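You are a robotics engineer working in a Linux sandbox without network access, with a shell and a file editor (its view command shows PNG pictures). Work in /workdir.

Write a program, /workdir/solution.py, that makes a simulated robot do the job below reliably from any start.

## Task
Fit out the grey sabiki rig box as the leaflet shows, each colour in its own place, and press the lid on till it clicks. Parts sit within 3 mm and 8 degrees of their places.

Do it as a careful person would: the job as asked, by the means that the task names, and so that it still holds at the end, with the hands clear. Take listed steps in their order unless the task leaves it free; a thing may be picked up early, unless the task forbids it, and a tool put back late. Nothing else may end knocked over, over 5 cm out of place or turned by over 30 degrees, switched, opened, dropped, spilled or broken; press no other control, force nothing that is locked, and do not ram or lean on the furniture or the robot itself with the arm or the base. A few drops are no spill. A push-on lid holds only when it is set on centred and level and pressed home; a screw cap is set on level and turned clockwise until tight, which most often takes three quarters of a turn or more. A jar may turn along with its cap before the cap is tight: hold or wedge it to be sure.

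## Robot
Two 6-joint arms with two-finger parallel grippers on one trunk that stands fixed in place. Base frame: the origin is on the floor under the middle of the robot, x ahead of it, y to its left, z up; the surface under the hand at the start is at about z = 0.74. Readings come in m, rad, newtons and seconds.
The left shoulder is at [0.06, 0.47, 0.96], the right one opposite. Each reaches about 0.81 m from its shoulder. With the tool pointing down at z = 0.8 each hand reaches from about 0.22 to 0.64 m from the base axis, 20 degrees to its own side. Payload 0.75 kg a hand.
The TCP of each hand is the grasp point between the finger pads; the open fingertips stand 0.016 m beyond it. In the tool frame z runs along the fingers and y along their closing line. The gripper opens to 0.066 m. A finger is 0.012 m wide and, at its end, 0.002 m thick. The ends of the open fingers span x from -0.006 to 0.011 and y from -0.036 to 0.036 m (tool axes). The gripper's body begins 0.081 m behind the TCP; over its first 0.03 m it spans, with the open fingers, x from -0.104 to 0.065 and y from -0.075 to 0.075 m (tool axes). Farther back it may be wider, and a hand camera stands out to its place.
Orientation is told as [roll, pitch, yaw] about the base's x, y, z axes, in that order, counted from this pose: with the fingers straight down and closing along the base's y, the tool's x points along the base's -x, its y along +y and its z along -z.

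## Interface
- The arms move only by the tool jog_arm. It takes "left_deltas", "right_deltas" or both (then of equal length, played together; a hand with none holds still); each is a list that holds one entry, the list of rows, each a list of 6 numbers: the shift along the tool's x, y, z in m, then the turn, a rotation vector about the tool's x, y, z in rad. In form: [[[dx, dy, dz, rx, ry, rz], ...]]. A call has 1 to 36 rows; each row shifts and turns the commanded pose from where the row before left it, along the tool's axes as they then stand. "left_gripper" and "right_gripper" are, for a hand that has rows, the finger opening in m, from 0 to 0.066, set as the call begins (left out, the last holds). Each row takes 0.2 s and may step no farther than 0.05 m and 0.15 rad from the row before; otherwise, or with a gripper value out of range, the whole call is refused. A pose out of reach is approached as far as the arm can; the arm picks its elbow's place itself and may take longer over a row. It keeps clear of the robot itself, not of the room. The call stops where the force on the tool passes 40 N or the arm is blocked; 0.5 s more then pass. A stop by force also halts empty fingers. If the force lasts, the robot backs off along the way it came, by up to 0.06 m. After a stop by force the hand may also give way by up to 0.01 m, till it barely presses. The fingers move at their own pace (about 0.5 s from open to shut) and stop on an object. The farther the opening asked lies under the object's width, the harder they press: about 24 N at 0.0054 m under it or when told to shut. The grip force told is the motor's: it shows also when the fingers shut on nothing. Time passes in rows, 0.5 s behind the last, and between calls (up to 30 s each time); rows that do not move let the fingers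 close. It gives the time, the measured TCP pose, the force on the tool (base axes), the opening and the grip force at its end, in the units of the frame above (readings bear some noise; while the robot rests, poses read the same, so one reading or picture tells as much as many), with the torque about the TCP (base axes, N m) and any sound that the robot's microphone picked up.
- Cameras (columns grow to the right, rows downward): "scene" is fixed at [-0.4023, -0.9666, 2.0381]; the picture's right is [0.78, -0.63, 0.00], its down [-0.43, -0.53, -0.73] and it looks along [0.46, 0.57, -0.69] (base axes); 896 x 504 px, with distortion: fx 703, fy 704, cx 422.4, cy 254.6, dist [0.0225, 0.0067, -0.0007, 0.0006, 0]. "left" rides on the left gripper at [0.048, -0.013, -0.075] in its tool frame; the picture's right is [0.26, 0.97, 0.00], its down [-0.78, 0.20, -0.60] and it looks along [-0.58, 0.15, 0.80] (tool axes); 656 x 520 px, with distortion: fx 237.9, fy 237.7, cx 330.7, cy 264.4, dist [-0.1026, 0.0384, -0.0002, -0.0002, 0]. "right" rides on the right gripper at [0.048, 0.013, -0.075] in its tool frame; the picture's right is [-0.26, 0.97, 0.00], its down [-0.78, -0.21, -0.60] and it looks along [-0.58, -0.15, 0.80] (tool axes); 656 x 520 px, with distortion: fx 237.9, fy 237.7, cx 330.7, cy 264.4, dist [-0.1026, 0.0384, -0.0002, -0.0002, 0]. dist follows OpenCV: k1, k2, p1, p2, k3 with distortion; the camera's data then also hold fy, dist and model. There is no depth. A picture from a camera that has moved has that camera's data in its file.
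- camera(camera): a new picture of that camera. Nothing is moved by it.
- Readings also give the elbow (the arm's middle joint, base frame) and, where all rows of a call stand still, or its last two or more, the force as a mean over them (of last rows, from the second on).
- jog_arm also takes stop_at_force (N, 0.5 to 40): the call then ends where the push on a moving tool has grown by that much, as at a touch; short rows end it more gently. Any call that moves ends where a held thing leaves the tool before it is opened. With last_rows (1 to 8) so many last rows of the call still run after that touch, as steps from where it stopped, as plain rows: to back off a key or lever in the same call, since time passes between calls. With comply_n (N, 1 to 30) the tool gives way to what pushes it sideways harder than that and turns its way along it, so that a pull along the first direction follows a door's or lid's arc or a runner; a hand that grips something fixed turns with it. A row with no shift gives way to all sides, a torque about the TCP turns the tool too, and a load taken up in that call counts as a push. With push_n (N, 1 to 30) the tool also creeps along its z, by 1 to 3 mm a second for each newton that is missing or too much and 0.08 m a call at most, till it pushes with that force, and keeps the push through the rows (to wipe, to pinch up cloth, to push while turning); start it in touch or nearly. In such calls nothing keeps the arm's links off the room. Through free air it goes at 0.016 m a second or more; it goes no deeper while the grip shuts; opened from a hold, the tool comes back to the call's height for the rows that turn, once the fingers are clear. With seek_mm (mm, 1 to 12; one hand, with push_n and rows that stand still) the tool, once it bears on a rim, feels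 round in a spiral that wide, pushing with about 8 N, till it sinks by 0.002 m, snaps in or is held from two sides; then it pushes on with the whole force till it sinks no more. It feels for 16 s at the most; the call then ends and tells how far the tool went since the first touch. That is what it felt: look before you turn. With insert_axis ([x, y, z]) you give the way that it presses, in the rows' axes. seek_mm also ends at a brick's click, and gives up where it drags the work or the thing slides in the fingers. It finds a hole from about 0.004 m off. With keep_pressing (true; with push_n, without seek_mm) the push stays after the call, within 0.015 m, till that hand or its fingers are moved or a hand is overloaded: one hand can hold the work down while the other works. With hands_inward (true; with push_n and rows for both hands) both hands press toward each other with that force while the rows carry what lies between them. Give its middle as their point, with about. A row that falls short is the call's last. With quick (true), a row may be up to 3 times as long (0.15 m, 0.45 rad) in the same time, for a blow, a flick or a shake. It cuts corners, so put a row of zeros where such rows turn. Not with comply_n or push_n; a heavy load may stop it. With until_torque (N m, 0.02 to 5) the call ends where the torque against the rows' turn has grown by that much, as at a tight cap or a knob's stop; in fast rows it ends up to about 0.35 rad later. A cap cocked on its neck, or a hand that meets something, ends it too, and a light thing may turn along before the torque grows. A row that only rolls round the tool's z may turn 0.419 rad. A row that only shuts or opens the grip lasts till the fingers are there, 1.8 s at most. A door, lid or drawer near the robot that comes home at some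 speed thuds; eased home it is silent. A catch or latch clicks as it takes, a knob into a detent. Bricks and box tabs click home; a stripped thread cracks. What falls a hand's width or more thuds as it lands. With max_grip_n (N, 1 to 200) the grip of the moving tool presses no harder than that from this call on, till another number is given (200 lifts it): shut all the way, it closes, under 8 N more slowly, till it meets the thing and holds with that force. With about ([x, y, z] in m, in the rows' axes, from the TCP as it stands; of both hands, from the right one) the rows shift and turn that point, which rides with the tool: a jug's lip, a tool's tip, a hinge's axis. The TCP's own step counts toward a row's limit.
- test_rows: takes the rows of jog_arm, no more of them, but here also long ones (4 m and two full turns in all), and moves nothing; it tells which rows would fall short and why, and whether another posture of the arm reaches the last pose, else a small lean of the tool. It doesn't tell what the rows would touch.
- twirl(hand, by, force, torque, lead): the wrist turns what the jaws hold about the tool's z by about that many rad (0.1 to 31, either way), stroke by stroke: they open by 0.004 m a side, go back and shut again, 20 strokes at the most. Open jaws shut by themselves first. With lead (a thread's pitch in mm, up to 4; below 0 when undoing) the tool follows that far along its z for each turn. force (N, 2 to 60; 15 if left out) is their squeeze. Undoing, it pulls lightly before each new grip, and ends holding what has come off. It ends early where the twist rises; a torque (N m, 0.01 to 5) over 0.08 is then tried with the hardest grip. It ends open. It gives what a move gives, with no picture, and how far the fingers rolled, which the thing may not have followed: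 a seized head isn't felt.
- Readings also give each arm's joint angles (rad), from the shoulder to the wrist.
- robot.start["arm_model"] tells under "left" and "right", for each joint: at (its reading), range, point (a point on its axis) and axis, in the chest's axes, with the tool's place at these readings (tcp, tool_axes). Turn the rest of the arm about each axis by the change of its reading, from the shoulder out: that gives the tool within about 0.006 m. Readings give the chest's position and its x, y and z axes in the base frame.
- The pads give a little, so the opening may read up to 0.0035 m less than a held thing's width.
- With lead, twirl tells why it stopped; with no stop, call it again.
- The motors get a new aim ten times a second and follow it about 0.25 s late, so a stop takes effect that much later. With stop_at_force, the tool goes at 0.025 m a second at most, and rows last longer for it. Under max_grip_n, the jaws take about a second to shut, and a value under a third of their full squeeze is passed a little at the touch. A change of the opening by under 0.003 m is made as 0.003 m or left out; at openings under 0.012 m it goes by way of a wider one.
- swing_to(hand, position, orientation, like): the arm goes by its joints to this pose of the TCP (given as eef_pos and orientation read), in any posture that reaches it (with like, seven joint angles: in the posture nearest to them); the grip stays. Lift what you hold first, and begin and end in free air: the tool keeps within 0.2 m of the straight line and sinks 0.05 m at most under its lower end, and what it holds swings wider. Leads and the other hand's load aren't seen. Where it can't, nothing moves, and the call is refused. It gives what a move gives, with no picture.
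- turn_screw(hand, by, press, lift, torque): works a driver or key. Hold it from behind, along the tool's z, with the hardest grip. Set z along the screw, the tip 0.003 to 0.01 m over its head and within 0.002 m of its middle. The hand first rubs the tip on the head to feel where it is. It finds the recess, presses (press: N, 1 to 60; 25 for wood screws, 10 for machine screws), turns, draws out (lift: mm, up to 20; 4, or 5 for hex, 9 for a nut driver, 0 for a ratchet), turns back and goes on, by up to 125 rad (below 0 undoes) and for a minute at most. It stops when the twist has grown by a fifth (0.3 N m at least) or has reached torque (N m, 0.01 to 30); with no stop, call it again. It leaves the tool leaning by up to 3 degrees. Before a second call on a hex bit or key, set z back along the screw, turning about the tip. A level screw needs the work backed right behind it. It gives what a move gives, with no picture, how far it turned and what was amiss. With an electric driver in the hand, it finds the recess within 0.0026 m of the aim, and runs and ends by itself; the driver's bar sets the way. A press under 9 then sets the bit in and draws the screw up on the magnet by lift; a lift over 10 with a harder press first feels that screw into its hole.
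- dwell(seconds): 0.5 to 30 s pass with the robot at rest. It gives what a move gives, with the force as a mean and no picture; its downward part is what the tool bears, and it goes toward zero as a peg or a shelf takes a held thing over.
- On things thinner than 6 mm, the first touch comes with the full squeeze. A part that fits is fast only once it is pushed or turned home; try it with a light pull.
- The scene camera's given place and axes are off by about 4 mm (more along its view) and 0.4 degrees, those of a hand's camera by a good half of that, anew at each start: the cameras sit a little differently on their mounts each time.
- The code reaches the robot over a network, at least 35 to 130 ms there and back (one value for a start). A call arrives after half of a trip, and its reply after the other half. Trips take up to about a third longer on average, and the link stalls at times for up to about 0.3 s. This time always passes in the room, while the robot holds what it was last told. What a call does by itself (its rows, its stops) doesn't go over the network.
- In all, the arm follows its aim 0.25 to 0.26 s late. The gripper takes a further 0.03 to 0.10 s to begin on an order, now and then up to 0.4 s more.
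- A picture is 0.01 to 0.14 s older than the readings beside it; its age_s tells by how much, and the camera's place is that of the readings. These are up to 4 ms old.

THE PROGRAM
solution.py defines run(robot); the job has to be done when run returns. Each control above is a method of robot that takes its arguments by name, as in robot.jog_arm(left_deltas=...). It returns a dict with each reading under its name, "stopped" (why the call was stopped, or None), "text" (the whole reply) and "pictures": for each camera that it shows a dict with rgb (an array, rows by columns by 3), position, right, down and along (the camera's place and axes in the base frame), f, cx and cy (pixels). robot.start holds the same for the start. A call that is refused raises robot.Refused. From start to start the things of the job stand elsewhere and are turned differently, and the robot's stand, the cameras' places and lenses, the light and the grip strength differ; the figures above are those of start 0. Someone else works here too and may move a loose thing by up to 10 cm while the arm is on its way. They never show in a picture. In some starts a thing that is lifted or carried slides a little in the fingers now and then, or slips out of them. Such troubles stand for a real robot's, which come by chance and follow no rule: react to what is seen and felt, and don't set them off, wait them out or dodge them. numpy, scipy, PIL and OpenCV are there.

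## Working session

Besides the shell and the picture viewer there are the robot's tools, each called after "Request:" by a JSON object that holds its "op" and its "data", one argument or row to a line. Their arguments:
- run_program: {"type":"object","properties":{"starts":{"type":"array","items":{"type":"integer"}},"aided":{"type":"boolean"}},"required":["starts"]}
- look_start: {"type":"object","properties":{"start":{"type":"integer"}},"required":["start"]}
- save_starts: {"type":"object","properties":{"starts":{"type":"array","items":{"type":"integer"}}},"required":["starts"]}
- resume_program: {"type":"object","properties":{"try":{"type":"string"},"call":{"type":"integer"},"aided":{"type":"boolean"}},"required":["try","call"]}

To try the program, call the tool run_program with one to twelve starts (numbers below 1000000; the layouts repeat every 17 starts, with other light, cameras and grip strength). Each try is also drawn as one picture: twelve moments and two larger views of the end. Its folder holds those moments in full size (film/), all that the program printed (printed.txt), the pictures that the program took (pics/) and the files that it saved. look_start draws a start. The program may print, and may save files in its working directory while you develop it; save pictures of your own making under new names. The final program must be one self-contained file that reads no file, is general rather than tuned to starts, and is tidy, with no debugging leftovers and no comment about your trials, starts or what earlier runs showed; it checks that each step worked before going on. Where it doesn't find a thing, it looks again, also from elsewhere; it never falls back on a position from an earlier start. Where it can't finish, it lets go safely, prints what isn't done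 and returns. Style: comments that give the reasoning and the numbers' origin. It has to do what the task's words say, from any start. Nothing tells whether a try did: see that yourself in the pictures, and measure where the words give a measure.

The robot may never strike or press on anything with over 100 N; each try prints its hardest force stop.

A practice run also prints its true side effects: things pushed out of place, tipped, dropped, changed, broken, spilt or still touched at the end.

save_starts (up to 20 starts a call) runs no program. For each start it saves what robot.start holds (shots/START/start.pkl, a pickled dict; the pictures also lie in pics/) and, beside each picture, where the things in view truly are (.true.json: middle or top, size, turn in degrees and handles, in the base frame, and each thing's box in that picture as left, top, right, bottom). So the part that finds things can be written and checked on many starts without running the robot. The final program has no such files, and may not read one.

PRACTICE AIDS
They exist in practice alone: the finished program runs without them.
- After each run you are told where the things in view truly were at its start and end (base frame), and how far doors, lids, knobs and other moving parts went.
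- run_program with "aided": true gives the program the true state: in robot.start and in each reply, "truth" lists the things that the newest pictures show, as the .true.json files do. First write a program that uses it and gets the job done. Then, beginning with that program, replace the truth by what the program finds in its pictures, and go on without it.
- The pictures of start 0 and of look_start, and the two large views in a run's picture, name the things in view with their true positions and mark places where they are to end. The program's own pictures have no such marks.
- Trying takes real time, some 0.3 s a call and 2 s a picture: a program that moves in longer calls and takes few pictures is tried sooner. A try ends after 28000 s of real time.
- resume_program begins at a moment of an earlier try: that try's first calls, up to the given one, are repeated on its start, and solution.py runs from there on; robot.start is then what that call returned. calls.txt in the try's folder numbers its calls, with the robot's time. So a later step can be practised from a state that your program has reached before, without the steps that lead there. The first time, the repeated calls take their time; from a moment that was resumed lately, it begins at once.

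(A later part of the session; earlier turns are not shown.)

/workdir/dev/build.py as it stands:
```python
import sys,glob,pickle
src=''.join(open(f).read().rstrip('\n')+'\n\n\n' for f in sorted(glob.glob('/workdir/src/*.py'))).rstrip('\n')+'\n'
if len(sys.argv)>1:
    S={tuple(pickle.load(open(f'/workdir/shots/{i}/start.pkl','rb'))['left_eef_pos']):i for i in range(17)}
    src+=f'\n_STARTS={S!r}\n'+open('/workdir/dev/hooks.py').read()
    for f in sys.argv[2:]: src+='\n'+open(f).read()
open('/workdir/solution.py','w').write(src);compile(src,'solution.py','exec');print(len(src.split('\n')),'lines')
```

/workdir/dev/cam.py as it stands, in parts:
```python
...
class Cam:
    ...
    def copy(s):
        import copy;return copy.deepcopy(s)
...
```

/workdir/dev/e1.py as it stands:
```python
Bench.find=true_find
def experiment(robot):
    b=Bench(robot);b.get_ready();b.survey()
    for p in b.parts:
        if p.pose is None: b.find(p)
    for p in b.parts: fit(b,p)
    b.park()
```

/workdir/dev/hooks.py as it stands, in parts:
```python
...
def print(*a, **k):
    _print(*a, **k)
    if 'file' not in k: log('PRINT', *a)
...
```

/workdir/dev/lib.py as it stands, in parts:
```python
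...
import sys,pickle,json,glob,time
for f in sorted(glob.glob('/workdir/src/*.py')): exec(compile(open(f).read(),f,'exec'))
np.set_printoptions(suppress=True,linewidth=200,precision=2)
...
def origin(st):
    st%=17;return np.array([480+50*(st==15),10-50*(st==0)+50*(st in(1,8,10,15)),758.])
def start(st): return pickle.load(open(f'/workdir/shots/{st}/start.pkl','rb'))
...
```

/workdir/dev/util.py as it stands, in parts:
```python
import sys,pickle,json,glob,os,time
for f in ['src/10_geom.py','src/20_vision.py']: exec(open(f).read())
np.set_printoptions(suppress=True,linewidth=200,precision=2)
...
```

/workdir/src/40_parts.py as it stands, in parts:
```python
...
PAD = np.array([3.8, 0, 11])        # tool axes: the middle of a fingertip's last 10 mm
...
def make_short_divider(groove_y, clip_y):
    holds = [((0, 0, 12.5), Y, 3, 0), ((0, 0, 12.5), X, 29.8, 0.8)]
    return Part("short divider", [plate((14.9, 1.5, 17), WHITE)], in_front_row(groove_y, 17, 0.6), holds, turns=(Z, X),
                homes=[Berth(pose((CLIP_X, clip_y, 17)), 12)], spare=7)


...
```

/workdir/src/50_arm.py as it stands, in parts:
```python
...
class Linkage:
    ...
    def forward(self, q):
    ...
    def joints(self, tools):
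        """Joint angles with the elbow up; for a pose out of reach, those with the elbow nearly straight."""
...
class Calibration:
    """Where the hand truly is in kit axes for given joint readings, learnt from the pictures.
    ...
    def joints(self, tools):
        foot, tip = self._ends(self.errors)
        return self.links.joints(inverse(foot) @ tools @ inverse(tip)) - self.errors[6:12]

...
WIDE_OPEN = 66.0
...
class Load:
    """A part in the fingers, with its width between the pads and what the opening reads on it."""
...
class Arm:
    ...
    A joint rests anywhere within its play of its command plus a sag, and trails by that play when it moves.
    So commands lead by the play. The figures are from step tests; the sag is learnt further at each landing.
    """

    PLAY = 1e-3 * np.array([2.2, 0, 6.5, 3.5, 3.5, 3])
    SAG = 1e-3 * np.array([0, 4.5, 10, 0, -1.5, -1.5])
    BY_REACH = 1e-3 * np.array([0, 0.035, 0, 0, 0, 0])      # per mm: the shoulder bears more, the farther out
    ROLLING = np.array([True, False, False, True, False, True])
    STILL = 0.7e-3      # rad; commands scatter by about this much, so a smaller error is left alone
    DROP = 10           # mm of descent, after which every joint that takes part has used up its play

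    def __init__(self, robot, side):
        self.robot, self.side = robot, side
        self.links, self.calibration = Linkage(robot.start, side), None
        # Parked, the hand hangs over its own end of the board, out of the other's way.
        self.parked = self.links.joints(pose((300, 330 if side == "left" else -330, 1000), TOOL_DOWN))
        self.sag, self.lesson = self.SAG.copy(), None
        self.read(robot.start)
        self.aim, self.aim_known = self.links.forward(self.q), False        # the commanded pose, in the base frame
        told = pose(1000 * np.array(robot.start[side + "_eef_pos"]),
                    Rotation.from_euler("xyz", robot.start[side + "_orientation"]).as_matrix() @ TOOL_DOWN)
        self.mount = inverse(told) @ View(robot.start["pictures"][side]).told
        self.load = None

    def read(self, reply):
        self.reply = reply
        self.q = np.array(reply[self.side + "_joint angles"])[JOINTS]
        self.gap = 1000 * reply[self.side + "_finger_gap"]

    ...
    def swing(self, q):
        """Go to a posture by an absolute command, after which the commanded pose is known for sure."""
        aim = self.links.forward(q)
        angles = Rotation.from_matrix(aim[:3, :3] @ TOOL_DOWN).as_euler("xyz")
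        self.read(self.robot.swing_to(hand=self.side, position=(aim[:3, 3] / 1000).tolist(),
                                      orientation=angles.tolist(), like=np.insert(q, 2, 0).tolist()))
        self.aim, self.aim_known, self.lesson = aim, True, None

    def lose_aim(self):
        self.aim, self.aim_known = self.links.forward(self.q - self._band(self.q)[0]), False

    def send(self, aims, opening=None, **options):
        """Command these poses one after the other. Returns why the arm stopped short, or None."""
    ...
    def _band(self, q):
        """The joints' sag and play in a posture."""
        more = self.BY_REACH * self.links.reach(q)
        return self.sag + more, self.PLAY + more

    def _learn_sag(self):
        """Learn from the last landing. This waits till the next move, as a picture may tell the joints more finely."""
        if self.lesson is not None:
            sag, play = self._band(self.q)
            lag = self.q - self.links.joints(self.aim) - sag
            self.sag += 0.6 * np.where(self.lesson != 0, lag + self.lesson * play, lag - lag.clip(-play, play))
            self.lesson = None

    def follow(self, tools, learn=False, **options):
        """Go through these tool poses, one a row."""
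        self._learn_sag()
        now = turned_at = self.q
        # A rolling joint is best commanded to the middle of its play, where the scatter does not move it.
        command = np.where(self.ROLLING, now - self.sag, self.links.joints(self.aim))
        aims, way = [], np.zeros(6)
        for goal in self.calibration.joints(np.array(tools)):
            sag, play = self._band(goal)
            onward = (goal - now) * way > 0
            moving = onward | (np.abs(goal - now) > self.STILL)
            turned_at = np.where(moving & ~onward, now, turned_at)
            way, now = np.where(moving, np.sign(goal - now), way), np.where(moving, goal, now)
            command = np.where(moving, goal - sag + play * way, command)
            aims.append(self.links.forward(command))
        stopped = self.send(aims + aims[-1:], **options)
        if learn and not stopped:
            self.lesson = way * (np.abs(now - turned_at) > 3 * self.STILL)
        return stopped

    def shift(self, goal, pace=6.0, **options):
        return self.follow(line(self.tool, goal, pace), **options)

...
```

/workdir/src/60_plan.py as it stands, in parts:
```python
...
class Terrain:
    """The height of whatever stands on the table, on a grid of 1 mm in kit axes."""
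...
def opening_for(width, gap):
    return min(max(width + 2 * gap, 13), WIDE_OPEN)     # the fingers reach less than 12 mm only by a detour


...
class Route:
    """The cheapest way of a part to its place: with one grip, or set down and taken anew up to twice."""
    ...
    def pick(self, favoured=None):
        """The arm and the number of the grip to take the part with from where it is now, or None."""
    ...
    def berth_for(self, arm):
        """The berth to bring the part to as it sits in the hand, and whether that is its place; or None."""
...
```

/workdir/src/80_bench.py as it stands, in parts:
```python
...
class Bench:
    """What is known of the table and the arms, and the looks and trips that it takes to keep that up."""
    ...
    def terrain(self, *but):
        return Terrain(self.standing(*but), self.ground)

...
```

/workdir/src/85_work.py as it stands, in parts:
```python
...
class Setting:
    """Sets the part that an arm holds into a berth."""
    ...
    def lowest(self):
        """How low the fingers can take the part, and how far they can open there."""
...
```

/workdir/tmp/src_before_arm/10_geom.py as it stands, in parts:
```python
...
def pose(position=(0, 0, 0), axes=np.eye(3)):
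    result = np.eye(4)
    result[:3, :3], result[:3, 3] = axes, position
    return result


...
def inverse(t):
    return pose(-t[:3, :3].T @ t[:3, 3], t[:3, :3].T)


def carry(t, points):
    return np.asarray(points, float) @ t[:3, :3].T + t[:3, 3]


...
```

```bash
cd /workdir && awk '$1>=92 && $1<=113' tmp/fake/log.txt | grep -E "load|see|pick|berth|lined|travel" | cut -c1-220;  awk '$1>=160 && $1<=230' tmp/fake/log.txt | grep -E "load|see|pick|berth|lined|travel|passes" | cut -c1-220
```

```text
  92  154.2   travel l [-31.  67.  91.] z [ 0. -0. -1.] q [ 0.79  0.86  0.91  0.01  1.37 -0.23]
  93  154.2    load True 0.73/64 0.74/64 0.74/64 0.74/64 0.73/64 0.72/69 0.73/71  from seat (0.0 -0.0 0.2 | -0.3 0.2 -0.0) at [-33.7  70.1  70.1]
  93  154.2    see sinker rack True 0.88/168 moved (-0.1 -0.1 0.0 | -0.0 0.0 -0.0) at [-33.   57.4  18.8]
  95  156.0    load True 0.69/64 0.72/68 0.70/65 0.40/60 0.75/67 0.76/64 0.78/64 SLIPPED from seat (1.2 -0.4 -0.7 | 1.2 3.2 -0.1) at [-33.2  71.1  58.6]
  95  156.0    see sinker rack True 0.86/130 moved (0.0 0.1 0.0 | 0.0 -0.0 -0.1) at [-32.9  57.5  18.8]
  97  157.8    load True 0.75/63 0.75/63 0.71/65 0.43/62 0.73/69 0.71/65 0.71/65  from seat (-0.8 0.3 0.1 | -1.1 -2.8 0.0) at [-32.1  68.7  58.6]
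  97  157.8    see sinker rack True 0.88/198 moved (0.2 -0.0 0.1 | -0.0 -0.1 0.1) at [-32.7  57.5  18.9]
  99  159.6    load True 0.77/65 0.78/66 0.76/66 0.41/57 0.77/66 0.77/65 0.77/65  from seat (-0.3 0.1 -0.1 | -0.0 -1.4 0.0) at [-33.6  71.4  57.9]
  99  159.6    see sinker rack True 0.88/157 moved (-0.0 0.0 0.1 | 0.1 -0.1 -0.0) at [-32.8  57.5  18.9]
 101  161.4    load True 0.69/69 0.70/69 0.71/62 0.41/59 0.70/69 0.73/62 0.73/62  from seat (0.8 -0.2 -0.1 | 0.5 2.7 -0.0) at [-33.2  70.1  57.6]
 101  161.4    see sinker rack True 0.88/142 moved (-0.0 -0.1 0.1 | 0.0 -0.1 -0.0) at [-32.8  57.4  19. ]
 101  161.4   lined up False part off (-0.4 0.1 25.7 | 3.3 2.5 0.1)
 101  161.4  berth (array([-32.9,  70.1,  31.7]), np.True_)
 102  164.0   travel l [-31.  67.  90.] z [ 0.08 -0.08 -0.99] q [ 0.79  0.77  1.09  0.01  1.17 -0.23]
 103  164.0    load True 0.76/60 0.76/59 0.77/59 0.75/61 0.77/59 0.76/61 0.77/59  from seat (-0.8 0.4 0.1 | -1.2 -3.0 0.0) at [-31.9  69.   71.1]
 103  164.0    see sinker rack True 0.86/208 moved (0.1 0.2 0.1 | -0.1 -0.1 0.0) at [-32.7  57.6  19. ]
 105  166.0    load True 0.77/67 0.78/66 0.77/66 0.39/57 0.77/67 0.78/65 0.77/67  from seat (0.1 0.2 -0.2 | -0.5 0.0 0.0) at [-33.4  70.6  57.1]
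 105  166.0    see sinker rack True 0.87/130 moved (-0.1 -0.2 0.0 | 0.0 -0.1 0.1) at [-32.8  57.4  19.1]
 107  167.8    load True 0.71/71 0.72/71 0.74/63 0.36/60 0.72/71 0.74/63 0.72/66  from seat (0.6 -0.1 -0.2 | -0.0 2.0 0.0) at [-33.9  71.   58.2]
 107  167.8    see sinker rack True 0.86/169 moved (0.1 -0.0 0.1 | -0.3 -0.1 0.0) at [-32.7  57.4  19.2]
 109  169.6    load True 0.71/64 0.73/64 0.70/63 0.43/60 0.71/70 0.70/63 0.70/63  from seat (-0.8 0.3 0.1 | -1.1 -2.9 0.0) at [-31.4  69.7  56.9]
 109  169.6    see sinker rack True 0.86/183 moved (-0.0 0.1 -0.0 | -0.2 0.0 -0.2) at [-32.7  57.5  19.2]
 111  171.6    load True 0.74/67 0.74/67 0.75/66 0.38/58 0.73/67 0.76/65 0.75/67  from seat (0.1 0.1 -0.1 | -0.1 -0.0 -0.0) at [-33.6  71.1  58.4]
 111  171.6    see sinker rack True 0.88/130 moved (-0.1 -0.1 0.1 | 0.1 -0.1 0.1) at [-32.8  57.4  19.2]
 111  171.6   lined up True part off (-0.6 0.9 26.6 | 1.8 2.4 -0.1)
 160  254.0    see long divider True 0.86/394 0.85/350 moved (-0.6 -0.0 -0.2 | -0.2 0.3 -0.0) at [-11.6  -0.   19.8]
 160  254.0  pick short divider ('left', np.int64(188), np.float64(29.8)) cost 2.49
 161  259.8   travel r [-183. -335.  219.] z [ 0.13  0.02 -0.99] q [ 0.53 -0.24  2.04 -0.    1.35  0.53]
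 162  265.2   travel l [-140.  -21.   79.] z [ 0.   -0.26 -0.97] q [ 0.99  0.73  1.22  0.18  0.98 -0.63]
 163  265.2    see short divider True 0.83/67 0.83/67 moved (0.2 0.0 -0.0 | 0.1 -0.3 0.0) at [-139.8  -20.    17. ]
 165  267.2    see short divider True 0.83/72 0.82/72 moved (0.1 0.2 0.1 | 0.4 -0.6 0.8) at [-139.8  -19.7   17.1]
 168  271.4    see short divider True 0.77/46 moved (0.1 0.4 -0.3 | -1.1 0.3 -0.5) at [-139.7  -19.4   16.8]
 169  273.2  berth (array([-140.,  -20.,   17.]), np.False_)
 169  273.2  berth (array([-140.,  -20.,   17.]), np.False_)
 170  275.8   travel l [-140.  -21.   68.] z [ 0.   -0.24 -0.97] q [ 0.99  0.76  1.2   0.17  0.98 -0.62]
 171  275.8    load True 0.81/81 0.81/82 0.81/82 0.81/82 0.82/81 0.81/82 0.81/83  from seat (-0.0 -0.3 0.3 | 0.5 0.4 0.2) at [-140.3  -20.7   43.6]
 173  277.6    load True 0.82/81 0.82/81 0.82/82 0.82/83 0.82/82 0.82/81 0.31/65 0.83/81 0.82/82 0.82/84  from seat (-0.0 -0.2 0.1 | -0.1 0.0 0.0) at [-140.1  -19.6   31.4]
 173  277.6   lined up True part off (-0.1 0.4 14.4 | -0.4 -0.5 0.2)
 174  280.8    passes (0.0 0.0 7.5 | 0.0 0.0 0.0) True part off (1.1 1.3 7.4 | 0.1 0.1 0.1)
 175  282.4    passes (0.0 0.0 -0.5 | 0.0 0.0 0.0) True part off (0.8 0.5 -1.3 | -0.0 0.0 0.0)
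 178  285.6    see short divider True 0.81/67 0.81/67 moved (0.6 0.1 -1.0 | -0.7 0.6 -0.6) at [-139.4  -19.9   16. ]
 178  285.6  pick short divider ('left', np.int64(188), np.float64(29.8)) cost 2.50
 179  288.2   travel l [-139.  -20.   79.] z [-0.01 -0.27 -0.96] q [ 0.98  0.73  1.22  0.2   0.97 -0.66]
 180  288.2    see short divider True 0.82/66 0.82/67 moved (0.0 -0.0 -0.1 | 0.2 -0.2 0.2) at [-139.3  -19.9   15.9]
 182  290.2    see short divider True 0.82/71 0.83/71 moved (-0.1 0.1 -0.2 | 0.1 0.0 -0.1) at [-139.4  -19.8   15.7]
 185  294.4    see short divider True 0.81/45 moved (-0.1 1.4 -0.1 | -0.1 -0.3 0.8) at [-139.4  -18.4   15.6]
 186  296.2  berth (array([-140.,  -20.,   17.]), np.False_)
 186  296.2  berth (array([-140.,  -20.,   17.]), np.False_)
 187  298.8   travel l [-140.  -21.   68.] z [ 0.   -0.26 -0.97] q [ 0.99  0.75  1.23  0.18  0.96 -0.63]
 188  298.8    load True 0.80/83 0.81/83 0.82/84 0.82/84 0.82/83 0.80/83 0.42/93 0.82/83 0.82/84 0.82/85  from seat (-0.1 -0.2 0.5 | 0.3 0.6 0.1) at [-140.5  -19.1   43.9]
 190  300.6    load True 0.83/83 0.84/83 0.84/84 0.32/65 0.85/83 0.83/82 0.34/68 0.84/83 0.85/84 0.84/86  from seat (-0.2 -0.2 0.6 | 0.3 0.4 0.1) at [-140.4  -20.    30.9]
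 190  300.6   lined up True part off (-0.4 -0.0 13.9 | -0.2 -0.1 -0.1)
 191  303.8    passes (0.0 0.0 7.5 | 0.0 0.0 0.0) True part off (-0.2 0.2 7.7 | -0.0 0.0 -0.1)
 192  305.4    passes (0.0 0.0 -0.5 | 0.0 0.0 0.0) True part off (0.7 0.2 -0.5 | -0.0 0.0 -0.0)
 195  308.6    see short divider True 0.82/67 0.82/71 moved (0.3 0.3 -0.3 | 0.7 -0.6 0.3) at [-139.7  -19.7   16.7]
 195  308.6  pick short divider ('left', np.int64(188), np.float64(29.8)) cost 2.48
 196  311.2   travel l [-140.  -21.   79.] z [ 0.01 -0.25 -0.97] q [ 0.99  0.73  1.21  0.16  0.99 -0.61]
 197  311.2    see short divider True 0.81/66 0.80/77 moved (-0.3 -0.3 -0.1 | -0.4 0.7 -0.3) at [-140.   -20.1   16.5]
 199  313.2    see short divider True 0.80/72 0.81/73 moved (-0.1 -0.2 -0.3 | -0.6 0.5 -0.5) at [-140.   -20.3   16.2]
 202  317.4    see short divider True 0.79/46 moved (0.2 0.5 -0.4 | -1.6 1.0 -1.0) at [-139.8  -19.8   15.8]
 203  319.2  berth (array([-140.,  -20.,   17.]), np.False_)
 203  319.2  berth (array([-140.,  -20.,   17.]), np.False_)
 204  321.8   travel l [-140.  -21.   68.] z [ 0.   -0.23 -0.97] q [ 0.99  0.77  1.19  0.16  0.99 -0.61]
 205  321.8    load True 0.80/84 0.82/84 0.82/85 0.82/85 0.82/85 0.82/85 0.83/86  from seat (0.3 -0.1 0.5 | 0.2 2.1 0.2) at [-139.4  -19.7   43.8]
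 207  323.6    load True 0.82/84 0.84/84 0.84/84 0.85/82 0.85/85 0.82/85 0.30/72 0.85/85 0.85/84 0.86/85  from seat (0.3 -0.1 0.5 | 0.2 1.9 0.2) at [-139.2  -19.7   31.9]
 207  323.6   lined up True part off (0.8 0.3 14.9 | -0.2 -0.1 0.0)
 208  326.8    passes (0.0 0.0 7.5 | 0.0 0.0 0.0) True part off (-0.5 1.0 6.7 | 0.0 0.0 -0.0)
 209  328.4    passes (0.0 0.0 -0.5 | 0.0 0.0 0.0) True part off (0.4 -0.3 -1.2 | 0.0 0.0 -0.0)
 212  331.8    see short divider True 0.83/67 0.84/67 moved (0.3 -0.2 -0.7 | 0.5 -0.5 0.4) at [-139.7  -20.2   16.3]
 212  331.8  pick short divider ('left', np.int64(188), np.float64(29.8)) cost 2.48
 213  334.4   travel l [-140.  -21.   79.] z [ 0.01 -0.25 -0.97] q [ 0.99  0.73  1.22  0.16  0.98 -0.61]
 214  334.4    see short divider True 0.79/67 0.80/66 moved (-0.3 -0.4 -0.2 | -0.5 0.6 -0.6) at [-140.   -20.6   16.2]
 216  336.4    see short divider True 0.80/72 0.81/72 moved (0.2 -0.1 -0.3 | 0.0 -0.2 0.2) at [-139.8  -20.7   15.9]
 219  340.6    see short divider True 0.82/46 moved (-0.6 0.7 -0.2 | -0.6 0.3 -0.2) at [-140.4  -20.1   15.7]
 220  342.4  berth (array([-31.5,   6. ,  21. ]), np.True_)
 221  346.8   travel l [-30.   4.  85.] z [ 0.   -0.25 -0.97] q [ 0.8   0.94  0.8   0.2   1.22 -0.78]
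 222  346.8    load True 0.83/81 0.83/81 0.83/81 0.83/81 0.83/81 0.83/81 0.34/87 0.83/81 0.83/81 0.83/81  from seat (0.2 0.1 -0.0 | 0.1 0.9 0.0) at [-29.7   7.3  60.3]
 224  348.6    load True 0.83/56 0.84/55 0.80/71 0.31/57 0.84/55 0.83/60 0.28/56 0.82/56 0.67/67 0.83/53  from seat (0.1 0.1 -0.0 | -0.1 0.3 -0.1) at [-29.6   5.2  43.1]
 224  348.6   lined up True part off (1.9 -0.8 22.1 | -0.6 -0.1 0.1)
 225  351.8    passes (1.5 -0.1 16.0 | 0.0 0.0 0.0) True part off (-0.6 -1.3 16.2 | -0.0 0.0 -0.0)
 226  353.2    passes (0.8 0.0 13.5 | 0.0 0.0 0.0) True part off (0.3 0.8 12.6 | 0.1 0.0 0.0)
 227  354.6    passes (-1.8 0.0 7.5 | 0.0 0.0 0.0) True part off (-1.7 -1.1 9.3 | -0.2 -0.2 -0.0)
 230  357.2    see short divider True 0.87/53 0.87/53 moved (-1.7 -1.6 0.8 | 1.0 -0.6 0.6) at [-33.2   4.4  21.8]
 230  357.2  pick short divider ('right', np.int64(94), np.float64(3.0)) cost 0.07
```

```bash
cd /workdir && cat > dev/ed.py <<'E'
def sub(path, old, new, count=1):
    s=open(path).read(); assert old in s, (path, old); open(path,'w').write(s.replace(old,new,count))
def between(path, a, b, new):
    s=open(path).read(); i=s.index(a); j=s.index(b,i) if b else len(s); open(path,'w').write(s[:i]+new+s[j:])
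G,V,K,P,A,L,F,B,W=['/workdir/src/'+n+'.py' for n in('10_geom','20_vision','30_kit','40_parts','50_arm','60_plan','70_find','80_bench','85_work')];H='/workdir/dev/hooks.py'
E
python3 - <<'E'
exec(open('dev/ed.py').read())
between(A,'    def follow(self','    def shift(self','''    def follow(self, tools, learn=False, **options):
        """Go through these tool poses, one a row."""
        self._learn_sag()
        now = turned_at = self.q
        # A rolling joint is best commanded to the middle of its play, where the scatter does not move it.
        command = np.where(self.ROLLING, now - self.sag, self.links.joints(self.aim))
        aims, way = [], np.where(self.ROLLING, 0, self.way)
        for goal in self.calibration.joints(np.array(tools)):
            sag, play = self._band(goal)
            onward = (goal - now) * way > 0
            moving = onward | (np.abs(goal - now) > 0.3 * play)     # turning round for less would only add error
            turned_at = np.where(moving & ~onward, now, turned_at)
            way, now = np.where(moving, np.sign(goal - now), way), np.where(moving, goal, now)
            command = np.where(moving, goal - sag + play * way, command)
            aims.append(self.links.forward(command))
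        self.way = way
        stopped = self.send(aims + aims[-1:], **options)
        if learn and not stopped:
            self.lesson = way * (np.abs(now - turned_at) > 2e-3)
        return stopped

''')
sub(A,'''    STILL = 0.7e-3      # rad; commands scatter by about this much, so a smaller error is left alone
''','')
sub(A,'''        self.sag, self.lesson = self.SAG.copy(), None
''','''        self.sag, self.lesson = self.SAG.copy(), None
        self.way = np.zeros(6)      # which way each joint was last driven
''')
sub(A,'self.aim, self.aim_known, self.lesson = aim, True, None','self.aim, self.aim_known, self.lesson, self.way = aim, True, None, np.zeros(6)')
sub(A,'self.aim, self.aim_known = self.links.forward(self.q - self._band(self.q)[0]), False','self.aim, self.aim_known, self.way = self.links.forward(self.q - self._band(self.q)[0]), False, np.zeros(6)')
sub(L,'''    return min(max(width + 2 * gap, 13), WIDE_OPEN)     # the fingers reach less than 12 mm only by a detour''','''    return min(width + 2 * gap, WIDE_OPEN)''')
sub(P,"holds = [((0, 0, 12.5), Y, 3, 0), ((0, 0, 12.5), X, 29.8, 0.8)]","holds = [((0, 0, 12.5), Y, 3, 0), ((0, 0, 12.5), X, 29.8, 2)]")
sub(P,"17)), 12)], spare=7)","17)), 12)], spare=9)")
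E
cat > tmp/t.py <<'E'
exec(open('dev/lib.py').read())
class R: start=start(13)
b=Bench(R);b.ground=Terrain(b.fixtures)
for a in b.arms: a.calibration=Calibration(a.links,pose(origin(13)),a.q)
for p in b.parts:
    if len(p.homes)==1: p.pose=p.homes[0].pose
for p,h in zip([p for p in b.parts if 'winder' in p.name],[5,0,6,4,3,1,2]): p.pose=p.homes[h].pose
for p in b.parts:
    if p.pose is None: p.pose=pose((-140,-200,p.half[2])) if p.name!='lid' else pose((-25,-255,23))
    t=time.time();r=Route(p,b.arms,b.terrain(p));c=r.pick();arm,g=c
    arm.load=Load(p,inverse(p.grips[g]),p.widths[g],0);be,fin=r.berth_for(arm);s=Setting(b,arm,r,be,fin)
    arm.q=arm.calibration.joints(be.pose@p.grips[g])
    print(p.name,arm.side,'%.2f'%r.cost,'pad',carry(p.grips[g],PAD),'z',(be.pose@p.grips[g])[:3,2],fin,s.lowest(),'%.1fs'%(time.time()-t));arm.load=None;p.pose=p.place
E
python3 tmp/t.py
```

```text
sinker rack right 0.59 pad [ 0.   0.  10.5] z [ 0.    0.5  -0.87] True (np.float64(2.5), np.float64(43.8)) 0.2s
16 mm sinker left 0.06 pad [0.  0.  8.5] z [ 0.03 -0.13 -0.99] True (np.float64(-0.5), np.float64(30.0)) 0.1s
14 mm sinker left 0.02 pad [0.  0.  8.5] z [ 0.  0. -1.] True (np.float64(-0.5), np.float64(28.0)) 0.2s
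12 mm sinker left 0.02 pad [0.  0.  8.5] z [ 0.  0. -1.] True (np.float64(-0.5), np.float64(22.0)) 0.1s
10 mm sinker left 0.01 pad [0.  0.  8.5] z [ 0.  0. -1.] True (np.float64(-0.5), np.float64(24.0)) 0.1s
long divider right 0.33 pad [0. 0. 9.] z [ 0.    0.38 -0.92] True (np.float64(-0.5), np.float64(17.0)) 0.1s
short divider left 0.46 pad [ 0.   0.  12.5] z [ 0.13  0.   -0.99] True (np.float64(4.5), np.float64(7.0)) 0.1s
short divider right 0.04 pad [ 0.   0.  12.5] z [ 0.  0. -1.] True (np.float64(-0.5), np.float64(17.0)) 0.1s
snap carton right 0.03 pad [ 0.   0.  16.5] z [ 0.  0. -1.] True (np.float64(-0.5), np.float64(42.4)) 0.1s
pink bead tube right 0.03 pad [ 0.  0. 18.] z [ 0.07  0.11 -0.99] True (np.float64(-0.5), np.float64(36.2)) 0.2s
green bead tube right 0.13 pad [ 0.  0. 18.] z [ 0.03  0.13 -0.99] True (np.float64(-0.5), np.float64(36.2)) 0.2s
purple winder left 2.62 pad [ 0. 17.  0.] z [ 0.61 -0.   -0.79] False (np.float64(-0.5), np.float64(29.0)) 1.0s
blue winder left 2.73 pad [-8.5  14.72  0.  ] z [ 0.38 -0.   -0.92] False (np.float64(-0.5), np.float64(29.0)) 0.8s
teal winder left 0.91 pad [ 0. 17.  0.] z [ 0.61 -0.   -0.79] True (np.float64(-0.5), np.float64(25.0)) 0.2s
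green winder left 0.62 pad [-8.5  14.72  0.  ] z [ 0.38 -0.   -0.92] True (np.float64(-0.5), np.float64(25.0)) 0.2s
yellow winder left 0.31 pad [-8.5  14.72  0.  ] z [ 0.26 -0.   -0.97] True (np.float64(-0.5), np.float64(25.0)) 0.2s
orange winder left 0.17 pad [-8.5  14.72  0.  ] z [ 0.13 -0.   -0.99] True (np.float64(-0.5), np.float64(25.0)) 0.2s
red winder left 0.16 pad [ 0. 17.  0.] z [ 0.13 -0.   -0.99] True (np.float64(-0.5), np.float64(25.0)) 0.2s
lid right 0.37 pad [ 0.  0. 32.] z [ 0.    0.38 -0.92] True (np.float64(-0.5), np.float64(26.6)) 0.1s
```

```bash
cd /workdir && python3 dev/build.py dev dev/e1.py
```

```text
1811 lines
```

Request:
{"op": "run_program", "data": {
  "starts": [13,5],
  "aided": true
}}

```text
start 13: the program ran to its end; ended at 516 s after 274 calls; force stops 0; side effects: rb snaps is still touched; picture: runs/011_start13/film.png
truly, at the start (base frame, m): sinker rack middle [0.34, 0.085, 0.773], turned -90.0 degrees; thinnest pencil sinker middle [0.325, 0.24, 0.783], turned -90.0 degrees; thin pencil sinker middle [0.325, 0.32, 0.783], turned -90.0 degrees; thick pencil sinker middle [0.325, 0.2, 0.783], turned -90.0 degrees; thickest pencil sinker middle [0.325, 0.28, 0.783], turned -90.0 degrees; long divider middle [0.56, -0.24, 0.774], turned -90.0 degrees; short divider middle [0.34, -0.01, 0.775], turned -90.0 degrees; short divider middle [0.34, -0.055, 0.775], turned -90.0 degrees; green bead tube middle [0.364, -0.159, 0.781], turned 25.0 degrees; pink bead tube middle [0.388, 0.063, 0.781], turned -6.0 degrees; snap carton middle [0.365, -0.268, 0.782], turned 59.0 degrees; red rig winder middle [0.465, 0.229, 0.784], turned 0.0 degrees; orange rig winder middle [0.465, 0.331, 0.784], turned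 0.0 degrees; yellow rig winder middle [0.465, 0.161, 0.784], turned 0.0 degrees; green rig winder middle [0.465, 0.297, 0.784], turned 0.0 degrees; teal rig winder middle [0.465, 0.365, 0.784], turned 0.0 degrees
truly, at the end (base frame, m): sinker rack middle [0.448, 0.068, 0.777], turned -91.0 degrees; thinnest pencil sinker middle [0.295, 0.327, 0.78], turned 2.0 degrees; thin pencil sinker middle [0.449, 0.081, 0.792], turned -92.0 degrees; thick pencil sinker middle [0.448, 0.059, 0.792], turned -91.0 degrees; thickest pencil sinker middle [0.448, 0.037, 0.792], turned -93.0 degrees; long divider middle [0.468, 0.011, 0.778], turned -90.0 degrees; short divider middle [0.448, 0.016, 0.779], turned -90.0 degrees; short divider middle [0.448, -0.06, 0.779], turned -90.0 degrees; green bead tube middle [0.364, -0.159, 0.781], turned 25.0 degrees; pink bead tube middle [0.388, 0.063, 0.781], turned -5.0 degrees; snap carton middle [0.453, -0.072, 0.82], turned 90.0 degrees; red rig winder middle [0.465, 0.229, 0.785], turned 0.0 degrees; orange rig winder middle [0.465, 0.331, 0.785], turned 0.0 degrees; yellow rig winder middle [0.465, 0.161, 0.785], turned 0.0 degrees; green rig winder middle [0.465, 0.297, 0.785], turned 0.0 degrees; teal rig winder middle [0.465, 0.365, 0.785], turned 0.0 degrees
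10 mm sinker: it slipped out of the fingers
10 mm sinker: no truth
10 mm sinker: no truth
10 mm sinker: no truth
10 mm sinker: no truth
snap carton: it does not go in
Traceback (most recent call last):
  File "solution.py", line 1798, in run
    globals().get('experiment', _run)(robot)
    ~~~~~~~~~~~~~~~~~~~~~~~~~~~~~~~~~^^^^^^^
  File "solution.py", line 1809, in experiment
    for p in b.parts: fit(b,p)
                      ~~~^^^^^
  File "solution.py", line 1729, in new
    r = old(*a, **k); after(r, *a, **k); return r
  File "solution.py", line 1681, in fit
    put(bench, arm, route)
    ~~~^^^^^^^^^^^^^^^^^^^
  File "solution.py", line 1671, in put
    raise Setback("it does not go in")
<run_path>.Setback: it does not go in

start 5: the program ran to its end; ended at 1010 s after 545 calls; force stops 0; side effects: rb pink tube is still touched; picture: runs/011_start5/film.png
truly, at the start (base frame, m): sinker rack middle [0.34, 0.085, 0.773], turned -90.0 degrees; thinnest pencil sinker middle [0.325, 0.24, 0.783], turned -90.0 degrees; thin pencil sinker middle [0.325, 0.32, 0.783], turned -90.0 degrees; thick pencil sinker middle [0.325, 0.2, 0.783], turned -90.0 degrees; thickest pencil sinker middle [0.325, 0.28, 0.783], turned -90.0 degrees; long divider middle [0.56, -0.24, 0.774], turned -90.0 degrees; short divider middle [0.34, -0.01, 0.775], turned -90.0 degrees; short divider middle [0.34, -0.055, 0.775], turned -90.0 degrees; green bead tube middle [0.58, -0.009, 0.781], turned -176.0 degrees; pink bead tube middle [0.392, -0.046, 0.781], turned -4.0 degrees; snap carton middle [0.353, -0.179, 0.782], turned -116.0 degrees; red rig winder middle [0.465, 0.229, 0.784], turned 0.0 degrees; orange rig winder middle [0.465, 0.331, 0.784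], turned 0.0 degrees; yellow rig winder middle [0.465, 0.161, 0.784], turned 0.0 degrees; green rig winder middle [0.465, 0.297, 0.784], turned 0.0 degrees; teal rig winder middle [0.465, 0.365, 0.784], turned 0.0 degrees
truly, at the end (base frame, m): sinker rack middle [0.448, 0.069, 0.777], turned -90.0 degrees; thinnest pencil sinker middle [0.449, 0.103, 0.792], turned -92.0 degrees; thin pencil sinker middle [0.448, 0.081, 0.792], turned -92.0 degrees; thick pencil sinker middle [0.448, 0.059, 0.792], turned -92.0 degrees; thickest pencil sinker middle [0.448, 0.037, 0.792], turned -90.0 degrees; long divider middle [0.469, 0.011, 0.778], turned -90.0 degrees; short divider middle [0.448, 0.017, 0.779], turned -90.0 degrees; short divider middle [0.448, -0.061, 0.779], turned -90.0 degrees; green bead tube middle [0.58, -0.009, 0.781], turned -176.0 degrees; pink bead tube middle [0.447, -0.037, 0.796], turned 79.0 degrees; snap carton middle [0.448, -0.08, 0.786], turned -90.0 degrees; red rig winder middle [0.465, 0.229, 0.785], turned 0.0 degrees; orange rig winder middle [0.465, 0.331, 0.785], turned 0.0 degrees; yellow rig winder middle [0.465, 0.161, 0.785], turned 0.0 degrees; green rig winder middle [0.465, 0.297, 0.785], turned 0.0 degrees; teal rig winder middle [0.465, 0.365, 0.785], turned 0.0 degrees
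sinker rack: it slipped out of the fingers
10 mm sinker: the fingers have no room around it
10 mm sinker: the fingers have no room around it
10 mm sinker: the fingers have no room around it
10 mm sinker: the fingers have no room around it
10 mm sinker: the fingers have no room around it
pink bead tube: it does not go in
Traceback (most recent call last):
  File "solution.py", line 1798, in run
    globals().get('experiment', _run)(robot)
    ~~~~~~~~~~~~~~~~~~~~~~~~~~~~~~~~~^^^^^^^
  File "solution.py", line 1809, in experiment
    for p in b.parts: fit(b,p)
                      ~~~^^^^^
  File "solution.py", line 1729, in new
    r = old(*a, **k); after(r, *a, **k); return r
  File "solution.py", line 1681, in fit
    put(bench, arm, route)
    ~~~^^^^^^^^^^^^^^^^^^^
  File "solution.py", line 1671, in put
    raise Setback("it does not go in")
<run_path>.Setback: it does not go in
```

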